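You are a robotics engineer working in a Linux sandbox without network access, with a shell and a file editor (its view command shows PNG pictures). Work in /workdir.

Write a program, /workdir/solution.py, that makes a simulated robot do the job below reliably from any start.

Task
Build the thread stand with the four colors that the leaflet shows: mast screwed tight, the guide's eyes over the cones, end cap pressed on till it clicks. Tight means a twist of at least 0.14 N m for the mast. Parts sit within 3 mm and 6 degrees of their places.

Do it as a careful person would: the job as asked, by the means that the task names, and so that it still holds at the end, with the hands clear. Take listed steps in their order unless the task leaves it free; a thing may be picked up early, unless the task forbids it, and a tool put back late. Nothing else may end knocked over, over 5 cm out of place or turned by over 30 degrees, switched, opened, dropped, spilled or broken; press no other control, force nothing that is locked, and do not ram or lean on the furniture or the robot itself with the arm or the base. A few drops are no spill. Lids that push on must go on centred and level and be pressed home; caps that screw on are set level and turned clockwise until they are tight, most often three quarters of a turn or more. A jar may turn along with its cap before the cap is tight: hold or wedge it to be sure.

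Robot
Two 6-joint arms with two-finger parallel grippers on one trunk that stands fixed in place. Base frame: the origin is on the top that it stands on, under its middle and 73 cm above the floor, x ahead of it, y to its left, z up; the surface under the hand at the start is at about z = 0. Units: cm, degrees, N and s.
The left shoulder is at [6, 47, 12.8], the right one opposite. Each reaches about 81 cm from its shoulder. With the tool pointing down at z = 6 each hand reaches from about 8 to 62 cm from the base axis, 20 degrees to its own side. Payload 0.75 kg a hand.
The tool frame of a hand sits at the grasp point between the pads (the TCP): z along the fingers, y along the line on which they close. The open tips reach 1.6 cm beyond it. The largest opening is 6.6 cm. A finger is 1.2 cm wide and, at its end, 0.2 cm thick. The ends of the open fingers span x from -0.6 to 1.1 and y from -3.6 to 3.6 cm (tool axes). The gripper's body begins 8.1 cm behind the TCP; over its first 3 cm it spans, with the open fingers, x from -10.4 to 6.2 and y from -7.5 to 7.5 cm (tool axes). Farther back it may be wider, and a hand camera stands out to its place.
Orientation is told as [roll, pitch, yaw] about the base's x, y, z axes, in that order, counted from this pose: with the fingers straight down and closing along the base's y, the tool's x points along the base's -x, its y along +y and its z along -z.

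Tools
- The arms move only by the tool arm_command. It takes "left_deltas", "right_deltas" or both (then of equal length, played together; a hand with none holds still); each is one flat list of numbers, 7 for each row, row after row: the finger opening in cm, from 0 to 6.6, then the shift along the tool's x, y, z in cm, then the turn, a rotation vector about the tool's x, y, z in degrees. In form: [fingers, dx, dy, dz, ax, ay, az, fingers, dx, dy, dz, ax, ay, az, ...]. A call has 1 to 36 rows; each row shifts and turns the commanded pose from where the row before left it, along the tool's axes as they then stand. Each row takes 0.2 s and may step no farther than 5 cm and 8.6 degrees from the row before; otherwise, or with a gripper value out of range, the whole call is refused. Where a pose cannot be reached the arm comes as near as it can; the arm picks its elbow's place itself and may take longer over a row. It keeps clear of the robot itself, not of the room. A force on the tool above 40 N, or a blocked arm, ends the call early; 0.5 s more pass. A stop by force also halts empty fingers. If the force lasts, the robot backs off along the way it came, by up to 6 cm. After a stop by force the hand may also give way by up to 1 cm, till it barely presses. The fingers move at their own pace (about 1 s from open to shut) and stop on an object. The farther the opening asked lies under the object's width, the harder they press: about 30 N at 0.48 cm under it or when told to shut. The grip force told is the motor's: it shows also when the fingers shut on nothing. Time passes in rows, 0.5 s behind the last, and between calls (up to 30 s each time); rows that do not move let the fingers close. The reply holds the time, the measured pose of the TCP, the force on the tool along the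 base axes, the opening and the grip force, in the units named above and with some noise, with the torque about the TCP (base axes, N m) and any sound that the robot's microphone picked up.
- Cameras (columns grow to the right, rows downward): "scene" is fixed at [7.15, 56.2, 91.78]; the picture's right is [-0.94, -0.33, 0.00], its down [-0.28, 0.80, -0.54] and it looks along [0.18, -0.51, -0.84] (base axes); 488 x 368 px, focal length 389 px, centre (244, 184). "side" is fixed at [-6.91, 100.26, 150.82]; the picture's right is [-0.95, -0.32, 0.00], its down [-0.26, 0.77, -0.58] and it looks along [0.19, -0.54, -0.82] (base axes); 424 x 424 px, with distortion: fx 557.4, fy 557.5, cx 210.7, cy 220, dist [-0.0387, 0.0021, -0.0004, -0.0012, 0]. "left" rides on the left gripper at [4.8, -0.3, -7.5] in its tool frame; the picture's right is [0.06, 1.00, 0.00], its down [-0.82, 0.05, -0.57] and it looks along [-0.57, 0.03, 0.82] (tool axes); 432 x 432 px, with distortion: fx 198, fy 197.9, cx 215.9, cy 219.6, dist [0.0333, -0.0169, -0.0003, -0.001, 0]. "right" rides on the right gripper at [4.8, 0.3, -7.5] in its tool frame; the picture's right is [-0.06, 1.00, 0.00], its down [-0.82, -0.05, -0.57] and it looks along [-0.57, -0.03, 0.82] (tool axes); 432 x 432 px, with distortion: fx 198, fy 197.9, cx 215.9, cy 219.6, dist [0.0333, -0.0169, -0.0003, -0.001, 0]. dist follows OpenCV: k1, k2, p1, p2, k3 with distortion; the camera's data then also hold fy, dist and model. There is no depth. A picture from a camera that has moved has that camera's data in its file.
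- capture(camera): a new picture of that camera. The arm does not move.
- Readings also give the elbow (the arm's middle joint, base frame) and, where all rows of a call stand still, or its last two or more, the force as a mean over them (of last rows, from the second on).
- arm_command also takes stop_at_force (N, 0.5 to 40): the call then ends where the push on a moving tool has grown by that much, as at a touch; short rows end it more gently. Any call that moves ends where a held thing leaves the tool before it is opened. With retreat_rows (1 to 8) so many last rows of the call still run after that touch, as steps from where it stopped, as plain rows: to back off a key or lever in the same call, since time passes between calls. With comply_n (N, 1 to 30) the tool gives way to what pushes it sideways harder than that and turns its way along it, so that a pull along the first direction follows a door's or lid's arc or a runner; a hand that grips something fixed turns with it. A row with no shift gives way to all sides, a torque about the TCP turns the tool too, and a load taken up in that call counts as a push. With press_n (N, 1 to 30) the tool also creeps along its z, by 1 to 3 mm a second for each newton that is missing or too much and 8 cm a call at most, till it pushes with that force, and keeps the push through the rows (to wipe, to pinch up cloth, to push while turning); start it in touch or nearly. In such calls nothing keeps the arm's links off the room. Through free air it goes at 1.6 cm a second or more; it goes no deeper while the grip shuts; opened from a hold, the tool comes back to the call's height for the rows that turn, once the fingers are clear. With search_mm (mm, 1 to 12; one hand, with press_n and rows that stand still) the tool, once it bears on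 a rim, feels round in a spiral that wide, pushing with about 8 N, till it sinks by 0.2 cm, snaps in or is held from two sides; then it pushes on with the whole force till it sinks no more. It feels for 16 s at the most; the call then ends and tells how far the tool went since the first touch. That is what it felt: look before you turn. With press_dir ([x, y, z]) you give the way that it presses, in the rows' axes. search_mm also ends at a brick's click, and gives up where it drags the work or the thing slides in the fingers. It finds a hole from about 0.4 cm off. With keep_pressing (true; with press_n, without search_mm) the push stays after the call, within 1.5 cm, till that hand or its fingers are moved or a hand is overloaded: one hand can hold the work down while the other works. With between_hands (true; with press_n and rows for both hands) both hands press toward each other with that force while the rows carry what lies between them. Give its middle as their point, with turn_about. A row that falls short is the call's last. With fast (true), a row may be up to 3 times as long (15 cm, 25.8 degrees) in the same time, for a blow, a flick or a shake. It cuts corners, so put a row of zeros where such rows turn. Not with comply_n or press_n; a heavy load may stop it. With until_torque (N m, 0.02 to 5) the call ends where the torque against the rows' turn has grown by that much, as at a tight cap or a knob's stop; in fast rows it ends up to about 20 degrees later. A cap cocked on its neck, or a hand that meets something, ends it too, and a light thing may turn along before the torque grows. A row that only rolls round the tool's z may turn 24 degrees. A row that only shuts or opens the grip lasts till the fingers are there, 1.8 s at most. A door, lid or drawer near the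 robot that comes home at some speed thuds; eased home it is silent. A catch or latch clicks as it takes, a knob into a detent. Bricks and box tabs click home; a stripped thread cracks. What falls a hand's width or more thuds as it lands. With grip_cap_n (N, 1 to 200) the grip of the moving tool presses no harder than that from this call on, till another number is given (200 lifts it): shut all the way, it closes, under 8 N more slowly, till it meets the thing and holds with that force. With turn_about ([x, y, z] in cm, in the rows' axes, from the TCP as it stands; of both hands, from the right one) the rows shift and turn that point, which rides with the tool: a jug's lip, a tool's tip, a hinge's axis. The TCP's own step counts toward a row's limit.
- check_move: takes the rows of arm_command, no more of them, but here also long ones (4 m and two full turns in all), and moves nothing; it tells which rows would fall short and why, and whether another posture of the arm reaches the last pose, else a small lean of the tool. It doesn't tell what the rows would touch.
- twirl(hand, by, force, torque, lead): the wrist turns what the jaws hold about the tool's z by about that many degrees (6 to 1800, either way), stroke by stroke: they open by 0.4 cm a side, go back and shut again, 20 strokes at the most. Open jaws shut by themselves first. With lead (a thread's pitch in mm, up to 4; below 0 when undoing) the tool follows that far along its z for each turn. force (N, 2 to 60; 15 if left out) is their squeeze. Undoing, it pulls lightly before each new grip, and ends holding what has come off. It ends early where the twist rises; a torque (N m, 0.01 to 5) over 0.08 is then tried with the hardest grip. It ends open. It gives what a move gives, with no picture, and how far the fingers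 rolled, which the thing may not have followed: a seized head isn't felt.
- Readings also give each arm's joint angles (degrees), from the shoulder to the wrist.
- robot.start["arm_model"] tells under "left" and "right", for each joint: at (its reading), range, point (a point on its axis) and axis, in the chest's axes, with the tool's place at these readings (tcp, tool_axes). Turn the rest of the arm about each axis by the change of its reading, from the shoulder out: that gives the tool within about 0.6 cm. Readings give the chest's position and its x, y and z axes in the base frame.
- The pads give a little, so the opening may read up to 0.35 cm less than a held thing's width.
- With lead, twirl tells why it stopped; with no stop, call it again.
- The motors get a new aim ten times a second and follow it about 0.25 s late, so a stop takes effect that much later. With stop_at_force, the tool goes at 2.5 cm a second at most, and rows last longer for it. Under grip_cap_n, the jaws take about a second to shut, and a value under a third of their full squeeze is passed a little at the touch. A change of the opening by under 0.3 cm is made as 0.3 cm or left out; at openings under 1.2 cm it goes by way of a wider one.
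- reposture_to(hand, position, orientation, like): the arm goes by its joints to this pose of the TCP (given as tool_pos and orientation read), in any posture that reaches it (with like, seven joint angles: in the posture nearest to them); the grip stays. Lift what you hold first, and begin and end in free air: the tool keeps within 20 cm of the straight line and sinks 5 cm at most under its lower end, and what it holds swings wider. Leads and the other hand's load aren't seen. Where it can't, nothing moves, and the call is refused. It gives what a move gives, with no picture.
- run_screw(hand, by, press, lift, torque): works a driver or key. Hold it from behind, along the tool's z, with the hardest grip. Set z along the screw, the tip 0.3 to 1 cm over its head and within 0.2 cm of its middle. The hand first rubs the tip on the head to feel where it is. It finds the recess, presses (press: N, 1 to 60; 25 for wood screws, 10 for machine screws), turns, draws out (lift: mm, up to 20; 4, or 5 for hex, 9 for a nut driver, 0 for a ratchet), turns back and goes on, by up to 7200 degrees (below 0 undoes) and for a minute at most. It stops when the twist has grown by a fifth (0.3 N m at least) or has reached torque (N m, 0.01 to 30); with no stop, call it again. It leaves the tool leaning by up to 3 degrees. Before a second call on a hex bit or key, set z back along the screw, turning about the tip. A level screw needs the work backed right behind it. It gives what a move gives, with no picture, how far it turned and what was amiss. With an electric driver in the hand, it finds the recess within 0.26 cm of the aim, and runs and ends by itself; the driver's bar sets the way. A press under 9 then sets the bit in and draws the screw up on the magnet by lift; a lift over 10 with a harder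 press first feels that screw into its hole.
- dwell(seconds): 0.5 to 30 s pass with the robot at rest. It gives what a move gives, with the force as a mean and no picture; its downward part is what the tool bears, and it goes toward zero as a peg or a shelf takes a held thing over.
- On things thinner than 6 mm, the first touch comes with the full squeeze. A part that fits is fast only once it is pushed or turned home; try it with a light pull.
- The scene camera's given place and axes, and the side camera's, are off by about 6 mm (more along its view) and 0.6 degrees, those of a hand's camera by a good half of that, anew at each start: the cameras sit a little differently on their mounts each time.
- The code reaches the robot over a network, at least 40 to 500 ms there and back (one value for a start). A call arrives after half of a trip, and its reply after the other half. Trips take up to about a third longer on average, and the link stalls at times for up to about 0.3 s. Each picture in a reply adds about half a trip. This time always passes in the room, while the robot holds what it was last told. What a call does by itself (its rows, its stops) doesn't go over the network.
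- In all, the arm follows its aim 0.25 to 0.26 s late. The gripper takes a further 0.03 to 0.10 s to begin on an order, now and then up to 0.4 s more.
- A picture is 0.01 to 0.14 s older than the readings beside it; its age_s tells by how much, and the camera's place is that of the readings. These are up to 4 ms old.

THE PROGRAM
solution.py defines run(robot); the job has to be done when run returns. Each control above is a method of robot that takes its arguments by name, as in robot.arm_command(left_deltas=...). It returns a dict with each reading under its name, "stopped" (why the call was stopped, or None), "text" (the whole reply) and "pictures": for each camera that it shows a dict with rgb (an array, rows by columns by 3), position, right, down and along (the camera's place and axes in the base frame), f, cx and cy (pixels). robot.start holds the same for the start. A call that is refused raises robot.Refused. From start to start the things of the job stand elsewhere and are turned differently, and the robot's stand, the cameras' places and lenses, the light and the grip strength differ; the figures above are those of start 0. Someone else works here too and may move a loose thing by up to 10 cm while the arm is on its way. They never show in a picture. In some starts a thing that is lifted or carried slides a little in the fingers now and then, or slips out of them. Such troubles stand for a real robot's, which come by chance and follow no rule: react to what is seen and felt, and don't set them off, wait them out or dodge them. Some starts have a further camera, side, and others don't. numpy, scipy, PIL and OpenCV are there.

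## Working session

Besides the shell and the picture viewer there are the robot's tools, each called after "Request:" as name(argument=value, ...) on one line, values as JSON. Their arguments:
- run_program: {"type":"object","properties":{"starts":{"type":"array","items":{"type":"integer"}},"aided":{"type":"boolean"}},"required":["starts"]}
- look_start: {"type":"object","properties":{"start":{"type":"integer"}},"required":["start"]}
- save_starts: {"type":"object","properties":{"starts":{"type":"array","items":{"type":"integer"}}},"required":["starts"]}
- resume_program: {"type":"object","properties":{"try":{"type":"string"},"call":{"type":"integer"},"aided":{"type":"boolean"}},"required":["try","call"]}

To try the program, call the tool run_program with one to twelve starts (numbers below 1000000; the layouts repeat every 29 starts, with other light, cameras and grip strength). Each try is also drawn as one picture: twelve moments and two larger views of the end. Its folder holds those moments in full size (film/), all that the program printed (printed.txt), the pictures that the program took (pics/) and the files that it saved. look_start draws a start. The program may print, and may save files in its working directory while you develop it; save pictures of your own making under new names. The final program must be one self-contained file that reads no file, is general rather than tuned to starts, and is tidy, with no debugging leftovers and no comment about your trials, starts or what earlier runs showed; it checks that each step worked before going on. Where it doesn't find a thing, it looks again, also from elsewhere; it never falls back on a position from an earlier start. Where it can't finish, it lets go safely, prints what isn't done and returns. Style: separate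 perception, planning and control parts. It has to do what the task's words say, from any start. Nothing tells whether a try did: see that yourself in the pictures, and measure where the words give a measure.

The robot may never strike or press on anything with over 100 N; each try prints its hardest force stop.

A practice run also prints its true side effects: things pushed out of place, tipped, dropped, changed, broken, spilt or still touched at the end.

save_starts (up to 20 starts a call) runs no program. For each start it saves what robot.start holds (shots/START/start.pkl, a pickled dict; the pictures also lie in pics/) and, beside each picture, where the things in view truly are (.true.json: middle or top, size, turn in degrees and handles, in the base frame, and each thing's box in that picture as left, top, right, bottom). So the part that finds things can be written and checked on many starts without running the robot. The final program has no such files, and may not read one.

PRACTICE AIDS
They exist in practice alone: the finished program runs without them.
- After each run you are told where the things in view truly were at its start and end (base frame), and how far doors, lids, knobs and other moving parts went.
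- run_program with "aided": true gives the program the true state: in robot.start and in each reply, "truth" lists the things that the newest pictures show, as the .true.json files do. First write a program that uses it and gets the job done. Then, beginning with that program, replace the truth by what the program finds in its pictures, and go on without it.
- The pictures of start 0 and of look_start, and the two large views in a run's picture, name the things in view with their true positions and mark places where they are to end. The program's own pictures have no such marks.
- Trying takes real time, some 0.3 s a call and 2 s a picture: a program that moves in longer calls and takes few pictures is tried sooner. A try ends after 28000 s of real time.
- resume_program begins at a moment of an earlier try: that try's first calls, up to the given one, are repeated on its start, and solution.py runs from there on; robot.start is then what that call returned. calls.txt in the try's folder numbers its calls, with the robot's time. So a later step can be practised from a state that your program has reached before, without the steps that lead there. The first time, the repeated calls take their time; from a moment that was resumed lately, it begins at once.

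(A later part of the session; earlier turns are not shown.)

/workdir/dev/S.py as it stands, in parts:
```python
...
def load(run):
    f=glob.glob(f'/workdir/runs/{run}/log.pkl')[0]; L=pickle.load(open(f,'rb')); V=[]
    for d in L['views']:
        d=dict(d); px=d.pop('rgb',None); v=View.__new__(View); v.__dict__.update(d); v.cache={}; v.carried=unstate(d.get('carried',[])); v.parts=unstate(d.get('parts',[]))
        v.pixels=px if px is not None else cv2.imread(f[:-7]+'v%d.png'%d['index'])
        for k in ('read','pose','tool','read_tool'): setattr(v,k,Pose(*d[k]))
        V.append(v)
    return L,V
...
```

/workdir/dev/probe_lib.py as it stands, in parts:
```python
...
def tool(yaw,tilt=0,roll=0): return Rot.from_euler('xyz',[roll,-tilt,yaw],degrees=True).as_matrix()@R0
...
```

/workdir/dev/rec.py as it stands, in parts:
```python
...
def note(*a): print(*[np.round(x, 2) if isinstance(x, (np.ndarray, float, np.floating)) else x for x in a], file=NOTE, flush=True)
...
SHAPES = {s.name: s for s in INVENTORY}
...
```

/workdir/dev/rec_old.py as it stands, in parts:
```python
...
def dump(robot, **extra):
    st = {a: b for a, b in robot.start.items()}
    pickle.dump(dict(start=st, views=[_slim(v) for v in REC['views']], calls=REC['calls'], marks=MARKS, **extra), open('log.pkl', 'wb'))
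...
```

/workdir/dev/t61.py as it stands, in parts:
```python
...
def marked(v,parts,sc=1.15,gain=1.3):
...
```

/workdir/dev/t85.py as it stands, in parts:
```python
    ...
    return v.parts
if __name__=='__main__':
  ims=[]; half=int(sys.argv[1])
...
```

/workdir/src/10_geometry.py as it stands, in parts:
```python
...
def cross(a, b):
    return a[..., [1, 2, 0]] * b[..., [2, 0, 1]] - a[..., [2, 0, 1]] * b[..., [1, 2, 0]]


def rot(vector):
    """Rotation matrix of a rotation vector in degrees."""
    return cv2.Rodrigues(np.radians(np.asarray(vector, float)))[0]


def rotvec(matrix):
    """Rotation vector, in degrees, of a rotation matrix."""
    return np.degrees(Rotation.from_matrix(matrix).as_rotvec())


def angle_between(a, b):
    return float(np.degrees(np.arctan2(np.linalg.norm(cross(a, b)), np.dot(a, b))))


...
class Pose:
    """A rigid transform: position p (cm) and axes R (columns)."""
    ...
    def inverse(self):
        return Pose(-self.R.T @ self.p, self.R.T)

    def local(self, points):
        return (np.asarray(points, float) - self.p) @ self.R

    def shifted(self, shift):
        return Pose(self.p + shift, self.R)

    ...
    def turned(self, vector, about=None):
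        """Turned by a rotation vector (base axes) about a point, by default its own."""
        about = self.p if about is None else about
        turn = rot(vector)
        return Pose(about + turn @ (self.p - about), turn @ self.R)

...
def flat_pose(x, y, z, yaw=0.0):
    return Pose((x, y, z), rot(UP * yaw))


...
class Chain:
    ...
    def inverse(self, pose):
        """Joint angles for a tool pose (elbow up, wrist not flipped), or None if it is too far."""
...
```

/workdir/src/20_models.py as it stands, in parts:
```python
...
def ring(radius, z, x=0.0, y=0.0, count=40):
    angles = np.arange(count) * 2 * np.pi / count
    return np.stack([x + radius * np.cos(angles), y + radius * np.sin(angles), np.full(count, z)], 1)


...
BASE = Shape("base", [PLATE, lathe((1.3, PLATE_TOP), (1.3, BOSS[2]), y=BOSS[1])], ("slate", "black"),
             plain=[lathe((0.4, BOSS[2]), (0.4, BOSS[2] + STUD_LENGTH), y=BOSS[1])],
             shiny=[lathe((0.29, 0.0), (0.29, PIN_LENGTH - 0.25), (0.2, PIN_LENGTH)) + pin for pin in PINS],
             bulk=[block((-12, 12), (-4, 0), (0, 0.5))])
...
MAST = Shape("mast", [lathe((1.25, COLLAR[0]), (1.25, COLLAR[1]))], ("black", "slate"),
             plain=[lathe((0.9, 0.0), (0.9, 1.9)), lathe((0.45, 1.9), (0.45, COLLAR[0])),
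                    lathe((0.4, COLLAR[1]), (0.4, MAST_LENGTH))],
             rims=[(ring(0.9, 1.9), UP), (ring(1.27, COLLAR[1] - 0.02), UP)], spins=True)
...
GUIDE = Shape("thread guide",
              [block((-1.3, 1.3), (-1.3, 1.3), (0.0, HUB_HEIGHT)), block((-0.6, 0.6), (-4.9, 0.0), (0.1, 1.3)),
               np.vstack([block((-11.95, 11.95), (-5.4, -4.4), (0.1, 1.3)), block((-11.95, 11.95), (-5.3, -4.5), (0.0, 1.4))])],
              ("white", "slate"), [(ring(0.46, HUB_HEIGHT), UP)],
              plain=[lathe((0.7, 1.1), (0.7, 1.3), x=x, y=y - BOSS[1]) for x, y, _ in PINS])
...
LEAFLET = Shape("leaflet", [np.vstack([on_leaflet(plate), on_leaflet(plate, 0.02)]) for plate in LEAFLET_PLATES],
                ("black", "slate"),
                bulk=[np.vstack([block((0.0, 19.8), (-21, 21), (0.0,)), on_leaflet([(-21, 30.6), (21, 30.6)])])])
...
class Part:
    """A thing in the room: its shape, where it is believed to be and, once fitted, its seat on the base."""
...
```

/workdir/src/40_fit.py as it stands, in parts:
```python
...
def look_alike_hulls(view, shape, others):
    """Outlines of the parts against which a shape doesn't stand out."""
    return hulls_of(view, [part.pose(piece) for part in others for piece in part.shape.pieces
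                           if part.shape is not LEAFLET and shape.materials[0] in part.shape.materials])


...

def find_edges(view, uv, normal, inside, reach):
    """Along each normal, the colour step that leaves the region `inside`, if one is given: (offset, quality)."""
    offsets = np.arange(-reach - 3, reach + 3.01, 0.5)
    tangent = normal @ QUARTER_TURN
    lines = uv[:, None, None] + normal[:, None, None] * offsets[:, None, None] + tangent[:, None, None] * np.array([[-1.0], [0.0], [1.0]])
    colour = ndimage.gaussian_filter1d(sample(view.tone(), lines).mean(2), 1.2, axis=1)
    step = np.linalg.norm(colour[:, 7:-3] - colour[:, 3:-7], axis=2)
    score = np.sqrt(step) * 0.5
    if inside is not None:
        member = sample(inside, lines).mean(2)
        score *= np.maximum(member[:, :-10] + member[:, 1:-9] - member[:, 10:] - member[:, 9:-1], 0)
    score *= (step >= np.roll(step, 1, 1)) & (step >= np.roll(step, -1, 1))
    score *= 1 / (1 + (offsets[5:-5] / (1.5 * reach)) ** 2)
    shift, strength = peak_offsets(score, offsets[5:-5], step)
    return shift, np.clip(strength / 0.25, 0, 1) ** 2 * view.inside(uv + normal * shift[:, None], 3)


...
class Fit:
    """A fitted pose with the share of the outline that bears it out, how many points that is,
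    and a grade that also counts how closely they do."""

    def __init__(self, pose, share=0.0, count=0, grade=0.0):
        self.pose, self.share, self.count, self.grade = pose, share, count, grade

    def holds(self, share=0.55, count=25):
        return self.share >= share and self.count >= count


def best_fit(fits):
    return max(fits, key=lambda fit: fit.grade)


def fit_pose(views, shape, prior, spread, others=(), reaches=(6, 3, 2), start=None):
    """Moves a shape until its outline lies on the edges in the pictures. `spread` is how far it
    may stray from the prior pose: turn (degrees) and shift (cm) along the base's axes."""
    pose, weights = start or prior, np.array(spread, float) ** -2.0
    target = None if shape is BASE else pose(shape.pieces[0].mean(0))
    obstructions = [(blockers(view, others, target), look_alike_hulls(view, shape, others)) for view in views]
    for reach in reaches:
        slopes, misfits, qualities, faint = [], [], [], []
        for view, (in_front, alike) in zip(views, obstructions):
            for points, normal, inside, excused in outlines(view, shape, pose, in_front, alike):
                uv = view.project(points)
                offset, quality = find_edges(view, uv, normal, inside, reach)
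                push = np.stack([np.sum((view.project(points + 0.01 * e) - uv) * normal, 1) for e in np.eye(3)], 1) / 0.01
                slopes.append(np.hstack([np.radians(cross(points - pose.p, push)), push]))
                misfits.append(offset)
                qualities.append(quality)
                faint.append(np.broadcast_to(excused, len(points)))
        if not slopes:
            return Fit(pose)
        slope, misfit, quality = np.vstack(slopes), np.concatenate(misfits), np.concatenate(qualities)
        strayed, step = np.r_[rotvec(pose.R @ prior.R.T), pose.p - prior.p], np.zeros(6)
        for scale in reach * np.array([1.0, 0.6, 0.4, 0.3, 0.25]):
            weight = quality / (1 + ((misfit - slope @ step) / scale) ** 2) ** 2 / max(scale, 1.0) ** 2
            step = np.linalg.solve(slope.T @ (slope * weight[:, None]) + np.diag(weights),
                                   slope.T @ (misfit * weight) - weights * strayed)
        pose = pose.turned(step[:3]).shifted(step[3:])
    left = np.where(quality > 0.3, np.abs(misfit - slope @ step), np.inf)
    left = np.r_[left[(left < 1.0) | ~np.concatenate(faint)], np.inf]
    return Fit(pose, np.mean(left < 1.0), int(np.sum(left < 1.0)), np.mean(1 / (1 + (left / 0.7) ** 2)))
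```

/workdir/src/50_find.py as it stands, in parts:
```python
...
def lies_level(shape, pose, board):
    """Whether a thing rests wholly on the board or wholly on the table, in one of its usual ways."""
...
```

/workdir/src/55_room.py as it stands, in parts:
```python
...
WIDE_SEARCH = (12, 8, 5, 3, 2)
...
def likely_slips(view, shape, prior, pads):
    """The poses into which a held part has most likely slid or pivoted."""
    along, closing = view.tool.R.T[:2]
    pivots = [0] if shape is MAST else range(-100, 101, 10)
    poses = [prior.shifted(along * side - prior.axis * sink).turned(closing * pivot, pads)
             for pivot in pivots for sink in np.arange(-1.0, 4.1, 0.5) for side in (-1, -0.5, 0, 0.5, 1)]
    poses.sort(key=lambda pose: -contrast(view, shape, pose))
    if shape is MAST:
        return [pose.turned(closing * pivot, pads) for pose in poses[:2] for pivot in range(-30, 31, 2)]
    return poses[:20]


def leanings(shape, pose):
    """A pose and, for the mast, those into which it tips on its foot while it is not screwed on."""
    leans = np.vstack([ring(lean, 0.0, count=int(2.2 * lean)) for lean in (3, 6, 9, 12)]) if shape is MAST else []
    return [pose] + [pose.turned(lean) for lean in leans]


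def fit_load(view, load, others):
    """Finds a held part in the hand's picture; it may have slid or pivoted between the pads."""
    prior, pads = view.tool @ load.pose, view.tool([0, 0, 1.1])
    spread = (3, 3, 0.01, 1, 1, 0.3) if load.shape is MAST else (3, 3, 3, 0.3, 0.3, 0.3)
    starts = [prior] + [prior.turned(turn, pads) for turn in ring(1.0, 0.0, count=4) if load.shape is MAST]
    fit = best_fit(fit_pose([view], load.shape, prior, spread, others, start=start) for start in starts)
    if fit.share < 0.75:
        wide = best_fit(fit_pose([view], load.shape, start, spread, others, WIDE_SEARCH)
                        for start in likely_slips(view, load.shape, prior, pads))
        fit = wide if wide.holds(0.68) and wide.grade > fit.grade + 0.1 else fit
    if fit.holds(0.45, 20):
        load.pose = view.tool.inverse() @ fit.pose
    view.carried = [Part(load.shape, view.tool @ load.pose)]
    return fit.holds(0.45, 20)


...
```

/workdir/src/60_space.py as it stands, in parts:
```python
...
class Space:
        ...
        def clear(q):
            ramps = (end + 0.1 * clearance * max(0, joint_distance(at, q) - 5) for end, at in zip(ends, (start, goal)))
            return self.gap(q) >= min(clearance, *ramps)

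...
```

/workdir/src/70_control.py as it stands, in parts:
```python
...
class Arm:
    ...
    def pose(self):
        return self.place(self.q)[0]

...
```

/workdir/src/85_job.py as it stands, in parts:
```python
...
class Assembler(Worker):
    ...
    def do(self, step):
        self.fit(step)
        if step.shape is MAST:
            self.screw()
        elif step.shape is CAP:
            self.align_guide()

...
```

View /workdir/v/m.png

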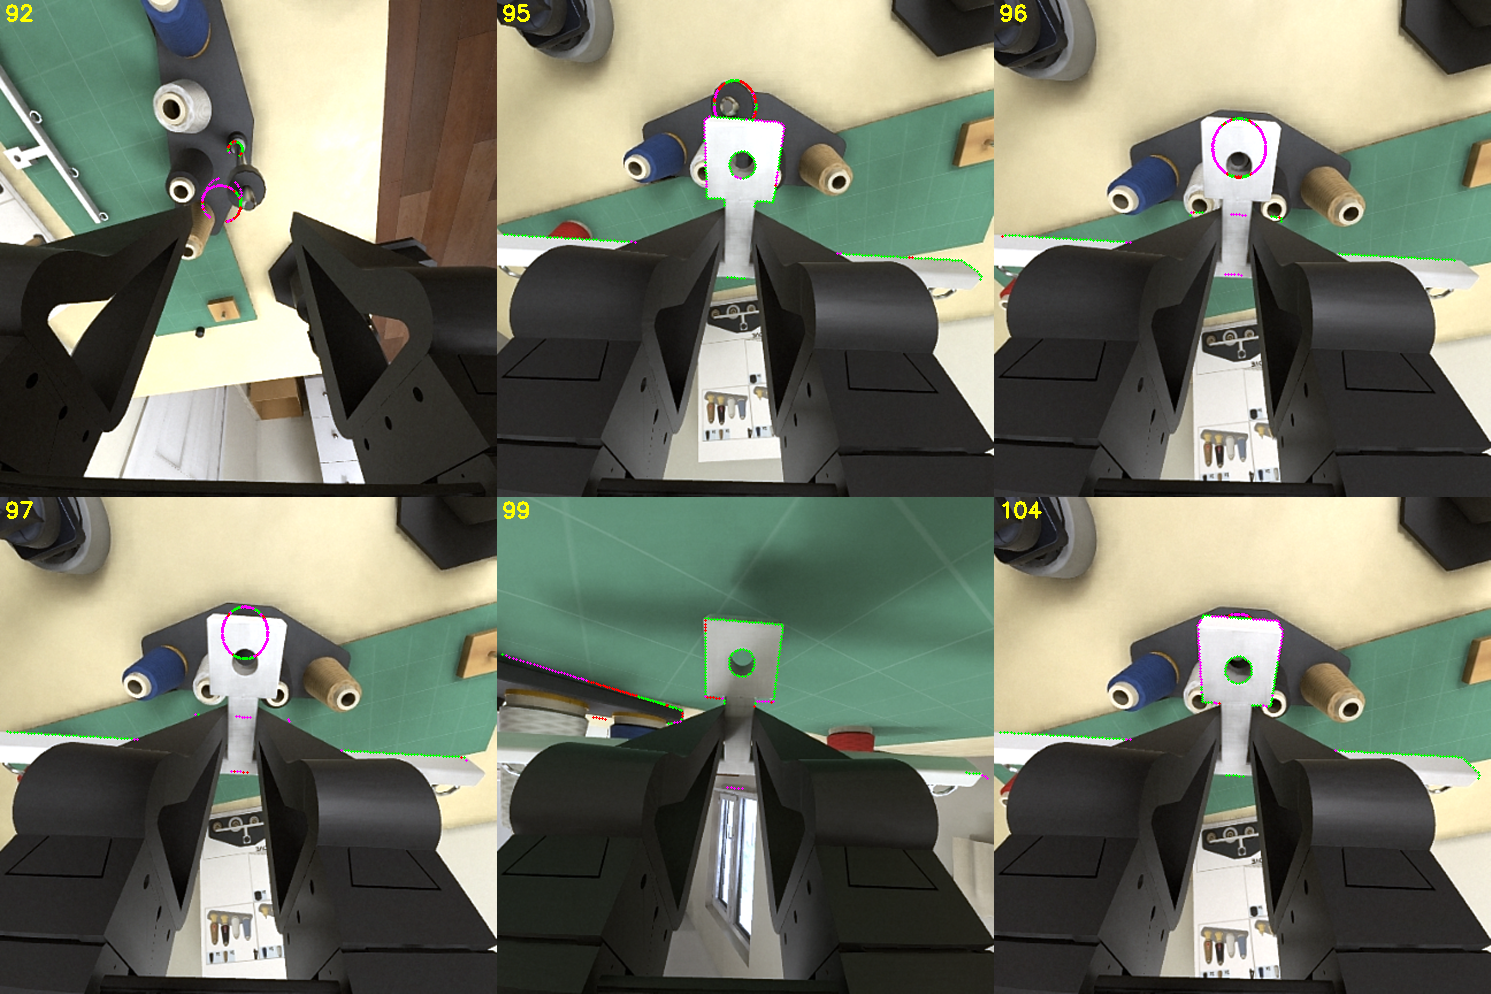

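```bash
cd /workdir && cp -r src src_old_034 && sed -n 1,187p src/50_find.py | grep -n "grade\|best_fit\|holds\|^def \|^class " ; sed -n '/^def lies_level/,/^def read_colours/p' src/50_find.py; sed -n '/^def ground_height/,/^$/p' src/*.py | head -12; sed -n '/^class Pose/,/^def flat_pose/p' src/10_geometry.py
```

```text
4:def ground_height(board, points):
9:def clear_pixels(view, others=()):
19:class MaterialMap:
60:def rest_poses(shape):
68:def guesses(chart, shape, floor):
96:def lies_level(shape, pose, board):
105:def rest_spread(shape, pose, board):
115:def fit_resting(views, shape, guessed, room):
125:            fits[-1].grade += 0.02 * (pose.tilt < 45)
126:    return best_fit(fits)
129:def nearest_views(views, point, count):
136:def free_floor(chart, room, shape):
150:def find_parts(chart, room, shape, count):
159:        if fit.holds(0.62) and is_new(fit.pose):
163:    return sorted(fits, key=lambda fit: -fit.grade)[:count]
166:def read_colours(views, leaflet, others):
def lies_level(shape, pose, board):
    """Whether a thing rests wholly on the board or wholly on the table, in one of its usual ways."""
    corners = pose(shape.corners)
    foot = corners[corners[:, 2] < corners[:, 2].min() + 0.7]
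    ground = ground_height(board, np.vstack([foot + way for way in ring(0.4, 0.0, count=4)]))
    return (np.ptp(ground) == 0 and abs(corners[:, 2].min() - ground[0]) < 0.2
            and min(abs(pose.tilt - rest) for rest in shape.rests) < 3)


def rest_spread(shape, pose, board):
    """How far a resting thing may be from a guessed pose. On level ground it can't tilt or sink."""
    if not lies_level(shape, pose, board):
        tilt = 3 if shape is BASE else 12
        return tilt, tilt, 10, 1.0, 1.0, 0.5
    if 45 < pose.tilt < 135:
        return 0.3, 0.3, 15, 1.0, 1.0, 0.05
    return 0.05, 0.05, 0.05 if shape.spins else 5, 1.0, 1.0, 0.03


def fit_resting(views, shape, guessed, room):
    """The best fit of a loose thing from some guessed poses. On the board's rim it may be tipped outward."""
    fits = []
    for pose in guessed:
        at = room.board.local(pose(shape.middle))[:2]
        outward = room.board.R[:, :2] @ (np.sign(at) * (np.abs(at) > BOARD_HALF - 2.5))
        tipped = shape.spins and outward.any() and not lies_level(shape, pose, room.board)
        for angle in (0, 15, 30) if tipped else (0,):
            start = pose.turned(cross(UP, unit(outward)) * angle, pose(shape.middle))
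            fits.append(fit_pose(views, shape, start, rest_spread(shape, start, room.board), room.parts, (8, 5, 3, 2)))
            fits[-1].grade += 0.02 * (pose.tilt < 45)
    return best_fit(fits)


def nearest_views(views, point, count):
    """The views that show a point best."""
    point = np.asarray(point, float)
    seeing = [view for view in views if not hidden(view, point[None], finger_hulls(view), 0.0)[0]]
    return sorted(seeing, key=lambda view: np.linalg.norm(view.pose.p - point))[:count]


def free_floor(chart, room, shape):
    """For each place of a map, the height at which a thing could lie there; infinite where none can."""
    places = np.dstack([chart.grid, np.zeros(chart.grid.shape[:2])]).reshape(-1, 3)
    floor = ground_height(room.board, places)
    places[:, 2] = floor + 1.0
    if shape is LEAFLET:
        floor[room.board.local(places)[:, 0] < BOARD_HALF[0]] = np.inf
    for foot in room.feet:
        floor[np.linalg.norm((places - foot)[:, :2], axis=1) < 13] = np.inf
    for part in room.parts:
        floor[part.shape.distances(part.pose.local(places)) < (2.0 if part.shape is LEAFLET else 0.7)] = np.inf
    return floor.reshape(chart.grid.shape[:2])


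def find_parts(chart, room, shape, count):
    """Fits of up to `count` things of a shape that the room doesn't hold yet, the best first."""
    def is_new(pose):
        return all(flat_distance(pose(shape.middle), fit.pose(shape.middle)) > 3.5 for fit in fits)

    fits = []
    places = (options for options in guesses(chart, shape, free_floor(chart, room, shape)) if is_new(options[0]))
    for options in itertools.islice(places, count + 8):
        fit = fit_resting(nearest_views(chart.views, options[0](shape.skin.mean(0)), 7), shape, options, room)
        if fit.holds(0.62) and is_new(fit.pose):
            fits.append(fit)
        if sum(fit.share > 0.8 for fit in fits) >= count:
            break
    return sorted(fits, key=lambda fit: -fit.grade)[:count]


def read_colours(views, leaflet, others):
def ground_height(board, points):
    """Height of the board or the table under each point."""
    return BOARD_TOP * (np.abs(board.local(points)[..., :2]) < BOARD_HALF + 0.3).all(-1)

class Pose:
    """A rigid transform: position p (cm) and axes R (columns)."""

    def __init__(self, p=(0.0, 0.0, 0.0), R=None):
        self.p = np.array(p, float)
        self.R = np.eye(3) if R is None else np.array(R, float)

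    def __matmul__(self, other):
        return Pose(self.p + self.R @ other.p, self.R @ other.R)

    def __call__(self, points):
        return np.asarray(points, float) @ self.R.T + self.p

    def inverse(self):
        return Pose(-self.R.T @ self.p, self.R.T)

    def local(self, points):
        return (np.asarray(points, float) - self.p) @ self.R

    def shifted(self, shift):
        return Pose(self.p + shift, self.R)

    def raised(self, height):
        return Pose(self.p + UP * height, self.R)

    def turned(self, vector, about=None):
        """Turned by a rotation vector (base axes) about a point, by default its own."""
        about = self.p if about is None else about
        turn = rot(vector)
        return Pose(about + turn @ (self.p - about), turn @ self.R)

    def toward(self, other, share):
        return Pose(self.p + share * (other.p - self.p), self.R @ rot(share * rotvec(self.R.T @ other.R)))

    @property
    def axis(self):
        return self.R[:, 2]

    @property
    def tilt(self):
        return angle_between(self.axis, UP)

    @property
    def yaw(self):
        return heading(self.R[:, 0])


def flat_pose(x, y, z, yaw=0.0):
```

```bash
cd /workdir && python3 - <<'E'
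import re
p='src/40_fit.py'; s=open(p).read()
s=s.replace('''                           if part.shape is not LEAFLET and shape.materials[0] in part.shape.materials])''',
'''                           if part.shape is not LEAFLET and set(shape.materials) & set(part.shape.materials)])''')
s=s.replace('''def find_edges(view, uv, normal, inside, reach):
    """Along each normal, the colour step that leaves the region `inside`, if one is given: (offset, quality)."""''',
'''def find_edges(view, uv, normal, inside, reach, faint=False):
    """Along each normal, the colour step that leaves the region `inside`, or any step where there is no
    such region or its edge is faint: (offset, quality)."""''')
s=s.replace('''        score *= np.maximum(member[:, :-10] + member[:, 1:-9] - member[:, 10:] - member[:, 9:-1], 0)
''','''        leaving = member[:, :-10] + member[:, 1:-9] - member[:, 10:] - member[:, 9:-1]
        score *= np.maximum(leaving, 0.5 * np.reshape(faint, (-1, 1)))
''')
s=s.replace('''    """A fitted pose with the share of the outline that bears it out, how many points that is,
    and a grade that also counts how closely they do."""

    def __init__(self, pose, share=0.0, count=0, grade=0.0):
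        self.pose, self.share, self.count, self.grade = pose, share, count, grade
''','''    """A fitted pose with the share of the outline that bears it out, how many points that is, a grade
    that also counts how closely they do, and its support: what speaks for it less what speaks against it."""

    def __init__(self, pose, misfits=()):
        misfits = np.r_[misfits, np.inf]
        self.pose, self.share, self.count = pose, np.mean(misfits < 1.0), int(np.sum(misfits < 1.0))
        self.grade = np.mean(1 / (1 + (misfits / 0.7) ** 2))
        self.support = (self.grade - 0.35) * len(misfits)
''')
s=s.replace('''def fit_pose(views, shape, prior, spread, others=(), reaches=(6, 3, 2), start=None):
    """Moves a shape until its outline lies on the edges in the pictures. `spread` is how far it
    may stray from the prior pose: turn (degrees) and shift (cm) along the base's axes."""''',
'''def fit_pose(views, shape, prior, spread, others=(), reaches=(6, 3, 2), start=None, pivot=(0, 0, 0)):
    """Moves a shape until its outline lies on the edges in the pictures. `spread` is how far it may stray
    from the prior pose: turn (degrees) about its point `pivot`, and shift (cm), along the base's axes."""''')
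s=s.replace("find_edges(view, uv, normal, inside, reach)\n","find_edges(view, uv, normal, inside, reach, excused)\n")
s=s.replace("cross(points - pose.p, push)","cross(points - pose(pivot), push)")
s=s.replace("rotvec(pose.R @ prior.R.T), pose.p - prior.p]","rotvec(pose.R @ prior.R.T), pose(pivot) - prior(pivot)]")
s=s.replace("pose = pose.turned(step[:3]).shifted(step[3:])","pose = pose.turned(step[:3], pose(pivot)).shifted(step[3:])")
s=s.replace('''    left = np.r_[left[(left < 1.0) | ~np.concatenate(faint)], np.inf]
    return Fit(pose, np.mean(left < 1.0), int(np.sum(left < 1.0)), np.mean(1 / (1 + (left / 0.7) ** 2)))''',
'''    return Fit(pose, left[(left < 1.0) | ~np.concatenate(faint)])''')
open(p,'w').write(s)
E
cat > dev/t90.py <<'E'
# replay all load fits: t90.py RUNS... -> pickles of (run, view, prior, old result)
from S import *
import re,os
def cases(run):
    L,V=load(run); out=[]; step=0; last=''
    for l in open(f'/workdir/runs/{run}/note.txt'):
        if l.startswith('STEP'): step=int(l.split()[1])
        if l.startswith(('FEEL','PICK','INSERT','PUTDOWN','TROUBLE')): last=' '.join(l.split()[:2])
        if l.startswith(' load'):
            a=re.sub(r'[][]',' ',l).split(); v=V[int(a[1][1:])]
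            if not v.carried: continue
            new=v.tool.inverse()@v.carried[0].pose; R=rot(np.array(a[7:10],float)).T@new.R; g=new.local(np.array(a[3:6],float))
            out.append(dict(run=run,v=v,step=step,last=last,shape=v.carried[0].shape,prior=Pose(-R@g,R),old=new,line=' '.join(a[10:])))
    return out
def diff(a,b,shape):
    return np.linalg.norm(a.p-b.p), (angle_between(a.axis,b.axis) if shape.spins else np.linalg.norm(rotvec(a.R@b.R.T)))
RUNS=[os.path.basename(d[:-8]) for d in sorted(glob.glob('/workdir/runs/03[034]_start*/log.pkl'))]
E
sed -n '/^def likely_slips/,/^class Room/p' src/55_room.py | head -5 >/dev/null; cd dev && python3 - <<'E'
from t90 import *
print(len(RUNS))
c=cases('034_start23'); print(len(c))
for x in c:
    if x['step']==9:
        v=x['v']; v.carried=[]; prior=v.tool@x['prior']; pads=v.tool([0,0,1.1])
        f=fit_pose([v],x['shape'],prior,(3,3,3,.3,.3,.4),v.parts,pivot=prior.local(pads))
        print(v.index,x['last'],x['line'],'| %.2f/%d s%.0f'%(f.share,f.count,f.support),rotvec((v.tool.inverse()@f.pose).R@x['prior'].R.T))
E
```

```text
26
47
94 PICK thread 0.96/217 g1.08 | 0.96/217 s125 [ 0.34 -0.62  0.23]
95 INSERT left 0.80/168 g1.08 | 0.95/200 s110 [ 0.17 -0.2  -0.05]
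96 FEEL True 0.83/84 WIDE g1.08 | 0.99/201 s115 [-0.04  0.04 -0.08]
97 FEEL True 0.78/77 g1.08 | 0.77/76 s40 [-0.75  1.62 -0.53]
98 FEEL True 0.80/75 g1.08 | 0.78/76 s41 [-0.96 -0.05 -0.5 ]
99 PUTDOWN left 0.80/111 WIDE g1.08 | 0.24/27 s-14 [-0.01 -1.21 -0.3 ]
102 PICK thread 0.96/216 g1.08 | 0.96/216 s127 [ 0.36 -0.86  0.23]
103 INSERT left 0.81/170 g1.08 | 0.95/203 s110 [-0.01 -0.09  0.08]
104 FEEL True 0.78/162 g1.08 | 0.98/211 s120 [-0.26  6.3  -0.15]
105 FEEL True 0.90/82 WIDE g1.08 | 0.94/201 s114 [-0.01  0.38 -0.04]
106 FEEL True 0.87/84 g1.08 | 0.87/84 s47 [-0.16  0.62 -0.01]
107 PUTDOWN left 0.60/77 WIDE LOST g1.08 | 0.38/38 s-0 [ 0.48  1.27 -0.7 ]
116 PUTDOWN left 0.70/203 WIDE g1.08 | 0.28/29 s-8 [ 0.12  0.49 -0.26]
119 PICK thread 0.93/198 g1.08 | 0.93/197 s107 [ 0.25 -0.73  0.25]
120 INSERT left 0.75/95 WIDE g1.08 | 0.97/125 s70 [-0.03  0.29 -0.12]
121 FEEL False 0.66/97 WIDE g1.08 | 0.92/118 s64 [-0.37  2.56  0.53]
122 FEEL True 0.76/129 g1.08 | 0.93/154 s85 [ 0.33 -0.   -0.02]
```

```bash
cd /workdir && python3 - <<'E'
p='src/55_room.py'; s=open(p).read()
a=s.index('def fit_load'); b=s.index('class Room')
s=s[:a]+'''def better_fit(near, far):
    """A fit found near the last pose, unless one of those found farther off is plainly better."""
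    best = max(far, key=lambda fit: fit.support)
    return best if best.holds(0.68, 20) and best.support > near.support + 3 + 0.1 * near.count else near


def fit_load(view, load, others, shaken=False):
    """Finds a held part in the hand's picture; it may have slid or pivoted between the pads."""
    def fitted(prior, **options):
        spread = (3, 3, 0.01 if load.shape is MAST else 3, 0.25, 0.25, 0.4)
        return fit_pose([view], load.shape, prior, spread, others, pivot=prior.local(pads), **options)

    prior, pads = view.tool @ load.pose, view.tool([0, 0, 1.1])
    starts = [prior] + [prior.turned(turn, pads) for turn in ring(1.0, 0.0, count=4) if load.shape is MAST]
    fit = best_fit(fitted(prior, start=start) for start in starts)
    if shaken or fit.share < 0.75:
        fit = better_fit(fit, [fitted(slip, reaches=WIDE_SEARCH) for slip in likely_slips(view, load.shape, prior, pads)])
    if fit.holds(0.45, 20):
        load.pose = view.tool.inverse() @ fit.pose
    view.carried = [Part(load.shape, view.tool @ load.pose)]
    return fit.holds(0.45, 20)


'''+s[b:]
s=s.replace("for sink in np.arange(-1.0, 4.1, 0.5)","for sink in np.arange(-1.0, 4.6, 0.5)")
open(p,'w').write(s)
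E
cat > dev/t91.py <<'E'
from t90 import *
import multiprocessing as mp
import S
LAST=[]
_fp=S.fit_pose
def fp(*a,**k):
    f=_fp(*a,**k); LAST.append(f); return f
S.fit_pose=fp
def work(run):
    out=[]
    for x in cases(run):
        if len(sys.argv)>1 and x['shape'].name.split()[-1] not in sys.argv[1:]: continue
        v=x['v']; v.carried=[]; part=Part(x['shape'],x['prior']); LAST.clear(); ok=S.fit_load(v,part,v.parts)
        k=5 if x['shape'] is MAST else 1; n=best_fit(LAST[:k]); w=max(LAST[k:],key=lambda f:f.support) if LAST[k:] else None
        d=diff(part.pose,x['old'],x['shape']); m=diff(part.pose,x['prior'],x['shape']); v.cache={}
        out.append((run,v.index,x['shape'].name,x['last'],x['line'],ok,d,m,(n.share,n.count,n.support),w and (w.share,w.count,w.support),(part.pose.p,part.pose.R),(x['prior'].p,x['prior'].R),(x['old'].p,x['old'].R)))
    return out
if __name__=='__main__':
    with mp.Pool(2) as P: R=sum(P.map(work,RUNS,1),[])
    pickle.dump(R,open('/workdir/v/loads.pkl','wb'))
    for r in R:
        if r[6][0]>0.35 or r[6][1]>3 or not r[5]: print(r[0][1:].replace('_start','/'),r[1],r[2].split()[-1],r[3][:9],'old',r[4][:17],'| d %.2f %.1f'%r[6],'mv %.2f %.1f'%r[7],'N %.2f/%d/%.0f'%r[8],'W %.2f/%d/%.0f'%r[9] if r[9] else '','' if r[5] else 'LOST')
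    print(len(R),'wide',sum(r[9] is not None for r in R))
E
cd dev && time OMP_NUM_THREADS=1 python3 t91.py
```

```text
30/14 52 cone PICK blac old 0.52/92 WIDE LOST | d 0.00 0.0 mv 0.00 0.0 N 0.42/71/5 W 0.53/95/23 LOST
30/4 91 guide INSERT le old 0.38/59 WIDE LOST | d 0.00 0.0 mv 0.00 0.0 N 0.31/56/-15 W 0.42/63/3 LOST
30/4 92 guide FEEL Fals old 0.37/46 WIDE LOST | d 0.00 0.0 mv 0.00 0.0 N 0.32/60/-10 W 0.38/51/1 LOST
30/4 93 guide FEEL Fals old 0.41/52 WIDE LOST | d 0.00 0.0 mv 0.00 0.0 N 0.33/60/-10 W 0.44/55/5 LOST
30/4 94 guide FEEL Fals old 0.41/51 WIDE LOST | d 0.00 0.0 mv 0.00 0.0 N 0.35/62/-7 W 0.49/69/11 LOST
30/4 95 guide FEEL Fals old 0.41/51 WIDE LOST | d 0.00 0.0 mv 0.00 0.0 N 0.34/61/-7 W 0.44/54/5 LOST
30/4 96 guide FEEL Fals old 0.41/58 WIDE LOST | d 0.00 0.0 mv 0.00 0.0 N 0.35/61/-8 W 0.45/64/8 LOST
30/4 97 guide FEEL Fals old 0.40/57 WIDE LOST | d 0.00 0.0 mv 0.00 0.0 N 0.34/61/-10 W 0.45/63/7 LOST
30/4 98 guide FEEL Fals old 0.40/62 WIDE LOST | d 0.00 0.0 mv 0.00 0.0 N 0.33/60/-10 W 0.48/67/11 LOST
30/4 99 guide FEEL Fals old 0.41/53 WIDE LOST | d 0.00 0.0 mv 0.00 0.0 N 0.35/64/-9 W 0.44/62/6 LOST
30/4 100 guide FEEL Fals old 0.37/56 WIDE LOST | d 0.00 0.0 mv 0.00 0.0 N 0.34/61/-9 W 0.42/57/6 LOST
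30/4 101 guide FEEL True old 0.47/68 WIDE LOST | d 0.00 0.0 mv 0.00 0.0 N 0.33/60/-10 W 0.47/71/11 LOST
33/25 64 mast INSERT le old 0.75/66 g2.48 | d 0.53 1.0 mv 0.56 0.3 N 0.86/74/35  
33/25 72 guide PUTDOWN r old 0.81/236 WIDE g1. | d 0.49 12.7 mv 0.86 24.8 N 0.58/141/48 W 0.81/250/116 
33/7 175 cap FEEL True old 0.88/29 WIDE g1.9 | d 0.28 10.9 mv 1.31 39.4 N 0.14/4/-7 W 0.94/29/15 
34/11 72 mast INSERT le old 0.86/37 g0.72 | d 0.11 3.1 mv 0.39 1.0 N 0.90/35/16  
34/11 73 mast FEEL Fals old 0.81/17 WIDE g0.7 | d 1.93 4.2 mv 1.94 4.0 N 0.54/25/7 W 0.72/44/18 
34/11 101 mast INSERT le old 0.82/36 g0.68 | d 1.18 3.4 mv 0.96 2.9 N 0.84/41/14  
34/11 102 mast FEEL Fals old 0.82/14 WIDE g0.7 | d 1.02 3.2 mv 0.66 2.1 N 0.62/31/8 W 0.78/40/13 
34/15 48 cone PICK whit old 0.41/55 WIDE LOST | d 0.00 0.0 mv 0.00 0.0 N 0.37/49/1 W 0.38/56/2 LOST
34/15 115 cap INSERT le old 0.91/20 WIDE LOST | d 0.00 0.0 mv 0.00 0.0 N 0.77/17/9  LOST
34/15 128 cap INSERT le old 0.79/19 WIDE LOST | d 0.00 0.0 mv 0.00 0.0 N 0.81/17/8  LOST
34/15 154 cap INSERT le old 0.81/17 WIDE LOST | d 0.00 0.0 mv 0.00 0.0 N 0.80/16/9  LOST
34/23 96 guide FEEL True old 0.83/84 WIDE g1.0 | d 3.32 46.8 mv 0.05 0.1 N 0.99/201/115  
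34/23 105 guide FEEL True old 0.90/82 WIDE g1.0 | d 3.16 44.9 mv 0.03 0.4 N 0.94/201/114  
34/23 107 guide PUTDOWN l old 0.60/77 WIDE LOST | d 0.00 0.0 mv 0.00 0.0 N 0.40/40/0 W 0.59/76/20 LOST
34/5 77 mast FEEL Fals old 0.90/57 WIDE g2.4 | d 1.11 3.6 mv 0.21 0.6 N 0.73/45/19 W 0.79/52/20 
34/6 97 cap INSERT le old 0.56/19 WIDE LOST | d 0.00 0.0 mv 0.00 0.0 N 0.56/19/7 W 0.53/18/5 LOST
1191 wide 95
real	1m26.716s
user	2m49.761s
sys	0m1.068s
```

```bash
cd /workdir/dev && cat > t92.py <<'E'
from t90 import *
from t61 import marked
R={(r[0],r[1]):r for r in pickle.load(open('/workdir/v/loads.pkl','rb'))}
ims=[]
for a in sys.argv[1:]:
    run,idx=a.split(':'); L,V=load(run)
    for i in map(int,idx.split(',')):
        v=V[i]; v.carried[0].pose=v.tool@Pose(*R[run,i][10]); im=marked(v,[]); cv2.putText(im,a,(5,20),0,.6,(0,255,255),2); ims.append(im)
while len(ims)%3: ims.append(ims[0]*0)
cv2.imwrite('/workdir/v/m.png',np.vstack([np.hstack(ims[i:i+3]) for i in range(0,len(ims),3)]))
E
python3 t92.py 030_start14:52 030_start4:91 034_start15:48 033_start25:72 033_start7:175 034_start6:97
```

```text
(no output)
```

View /workdir/v/m.png

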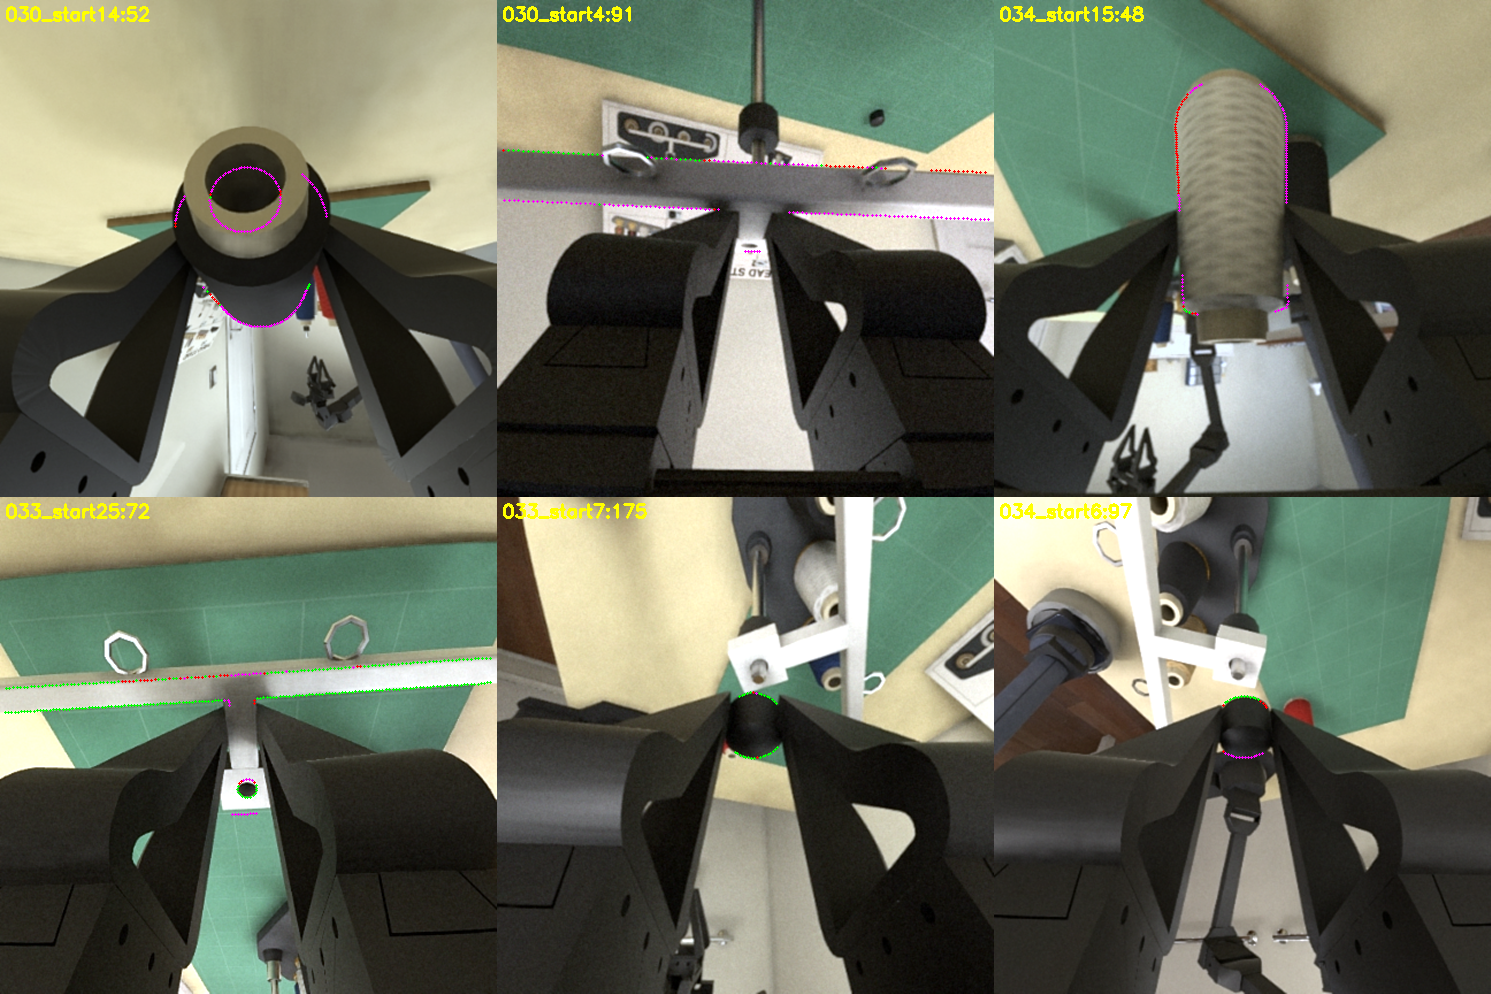

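```bash
cd /workdir/dev && cat > t93.py <<'E'
from t90 import *
import multiprocessing as mp
def f3(f): return '%.2f/%d/%.0f'%(f.share,f.count,f.support)
def work(run):
    L,V=load(run); out=[]; n=0
    for name,idx,old,new in L['fits']:
        if len(idx)>1: continue
        v=V[idx[0]]; shape=SHAPES[name]; old=Pose(*old); new=Pose(*new); board=Pose(*v.board); n+=1
        same=[p for p in v.parts if p.shape is shape]; me=min(same,key=lambda p:np.linalg.norm(p.pose.p-old.p)) if same else None
        others=[p for p in v.parts if p is not me]
        level=lies_level(shape,old,board)
        tilt,height=(0.05,0.03) if level else {BASE:(0.1,0.05),GUIDE:(5.0,0.2)}.get(shape,(1.0,0.2))
        yaw=0.05 if shape.spins and old.tilt<3 else 5
        prior=flat_pose(*old.p,old.yaw) if level and old.tilt<3 else old
        N=fit_pose([v],shape,prior,(tilt,tilt,yaw,1,1,height),others)
        def mv(f): return '%.2f,%.2f,%.1f'%(np.linalg.norm((f.pose(shape.pieces[0].mean(0))-old(shape.pieces[0].mean(0)))[:2]),f.pose.p[2]-old.p[2],angle_between(f.pose.axis,old.axis))
        if not N.holds(0.8,15):
            A=fit_pose([v],shape,prior,(tilt,tilt,2*yaw,1.5,1.5,height),others,WIDE_SEARCH)
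            t=3 if shape in (BASE,MAST) else 6
            B=max((fit_pose([v],shape,s,(t,t,2*yaw,1.5,1.5,.5),others,WIDE_SEARCH) for s in leanings(shape,old)),key=lambda f:f.support)
            out.append('%s %d %s%s N %s %s A %s %s B %s %s'%(run[1:].replace('_start','/'),idx[0],name.split()[-1],'_'*level,f3(N),mv(N),f3(A),mv(A),f3(B),mv(B)))
        v.cache={}
    return out,n
if __name__=='__main__':
    with mp.Pool(2) as P: R=P.map(work,RUNS,1)
    open('/workdir/v/refits.txt','w').write('\n'.join(l for o,n in R for l in o)+'\n'); print(sum(n for o,n in R),sum(len(o) for o,n in R))
E
time OMP_NUM_THREADS=1 python3 t93.py; awk '{print $3}' ../v/refits.txt | sort | uniq -c; grep " base\| mast" ../v/refits.txt
```

```text
multiprocessing.pool.RemoteTraceback: 
"""
Traceback (most recent call last):
  File "/workdir/dev/t93.py", line 21, in work
    out.append('%s %d %s%s N %s %s A %s %s B %s %s'%(run[1:].replace('_start','/'),idx[0],name.split()[-1],'_'*level,f3(N),mv(N),f3(A),mv(A),f3(B),mv(B)))
                                                                                                           ~~~^~~~~~
TypeError: can't multiply sequence by non-int of type 'numpy.bool'
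"""

The above exception was the direct cause of the following exception:

Traceback (most recent call last):
  File "/workdir/dev/t93.py", line 25, in <module>
    with mp.Pool(2) as P: R=P.map(work,RUNS,1)
                            ~~~~~^^^^^^^^^^^^^
TypeError: can't multiply sequence by non-int of type 'numpy.bool'

real	0m39.877s
user	1m8.678s
sys	0m7.394s
awk: fatal: cannot open file `../v/refits.txt' for reading: No such file or directory
grep: ../v/refits.txt: No such file or directory
```

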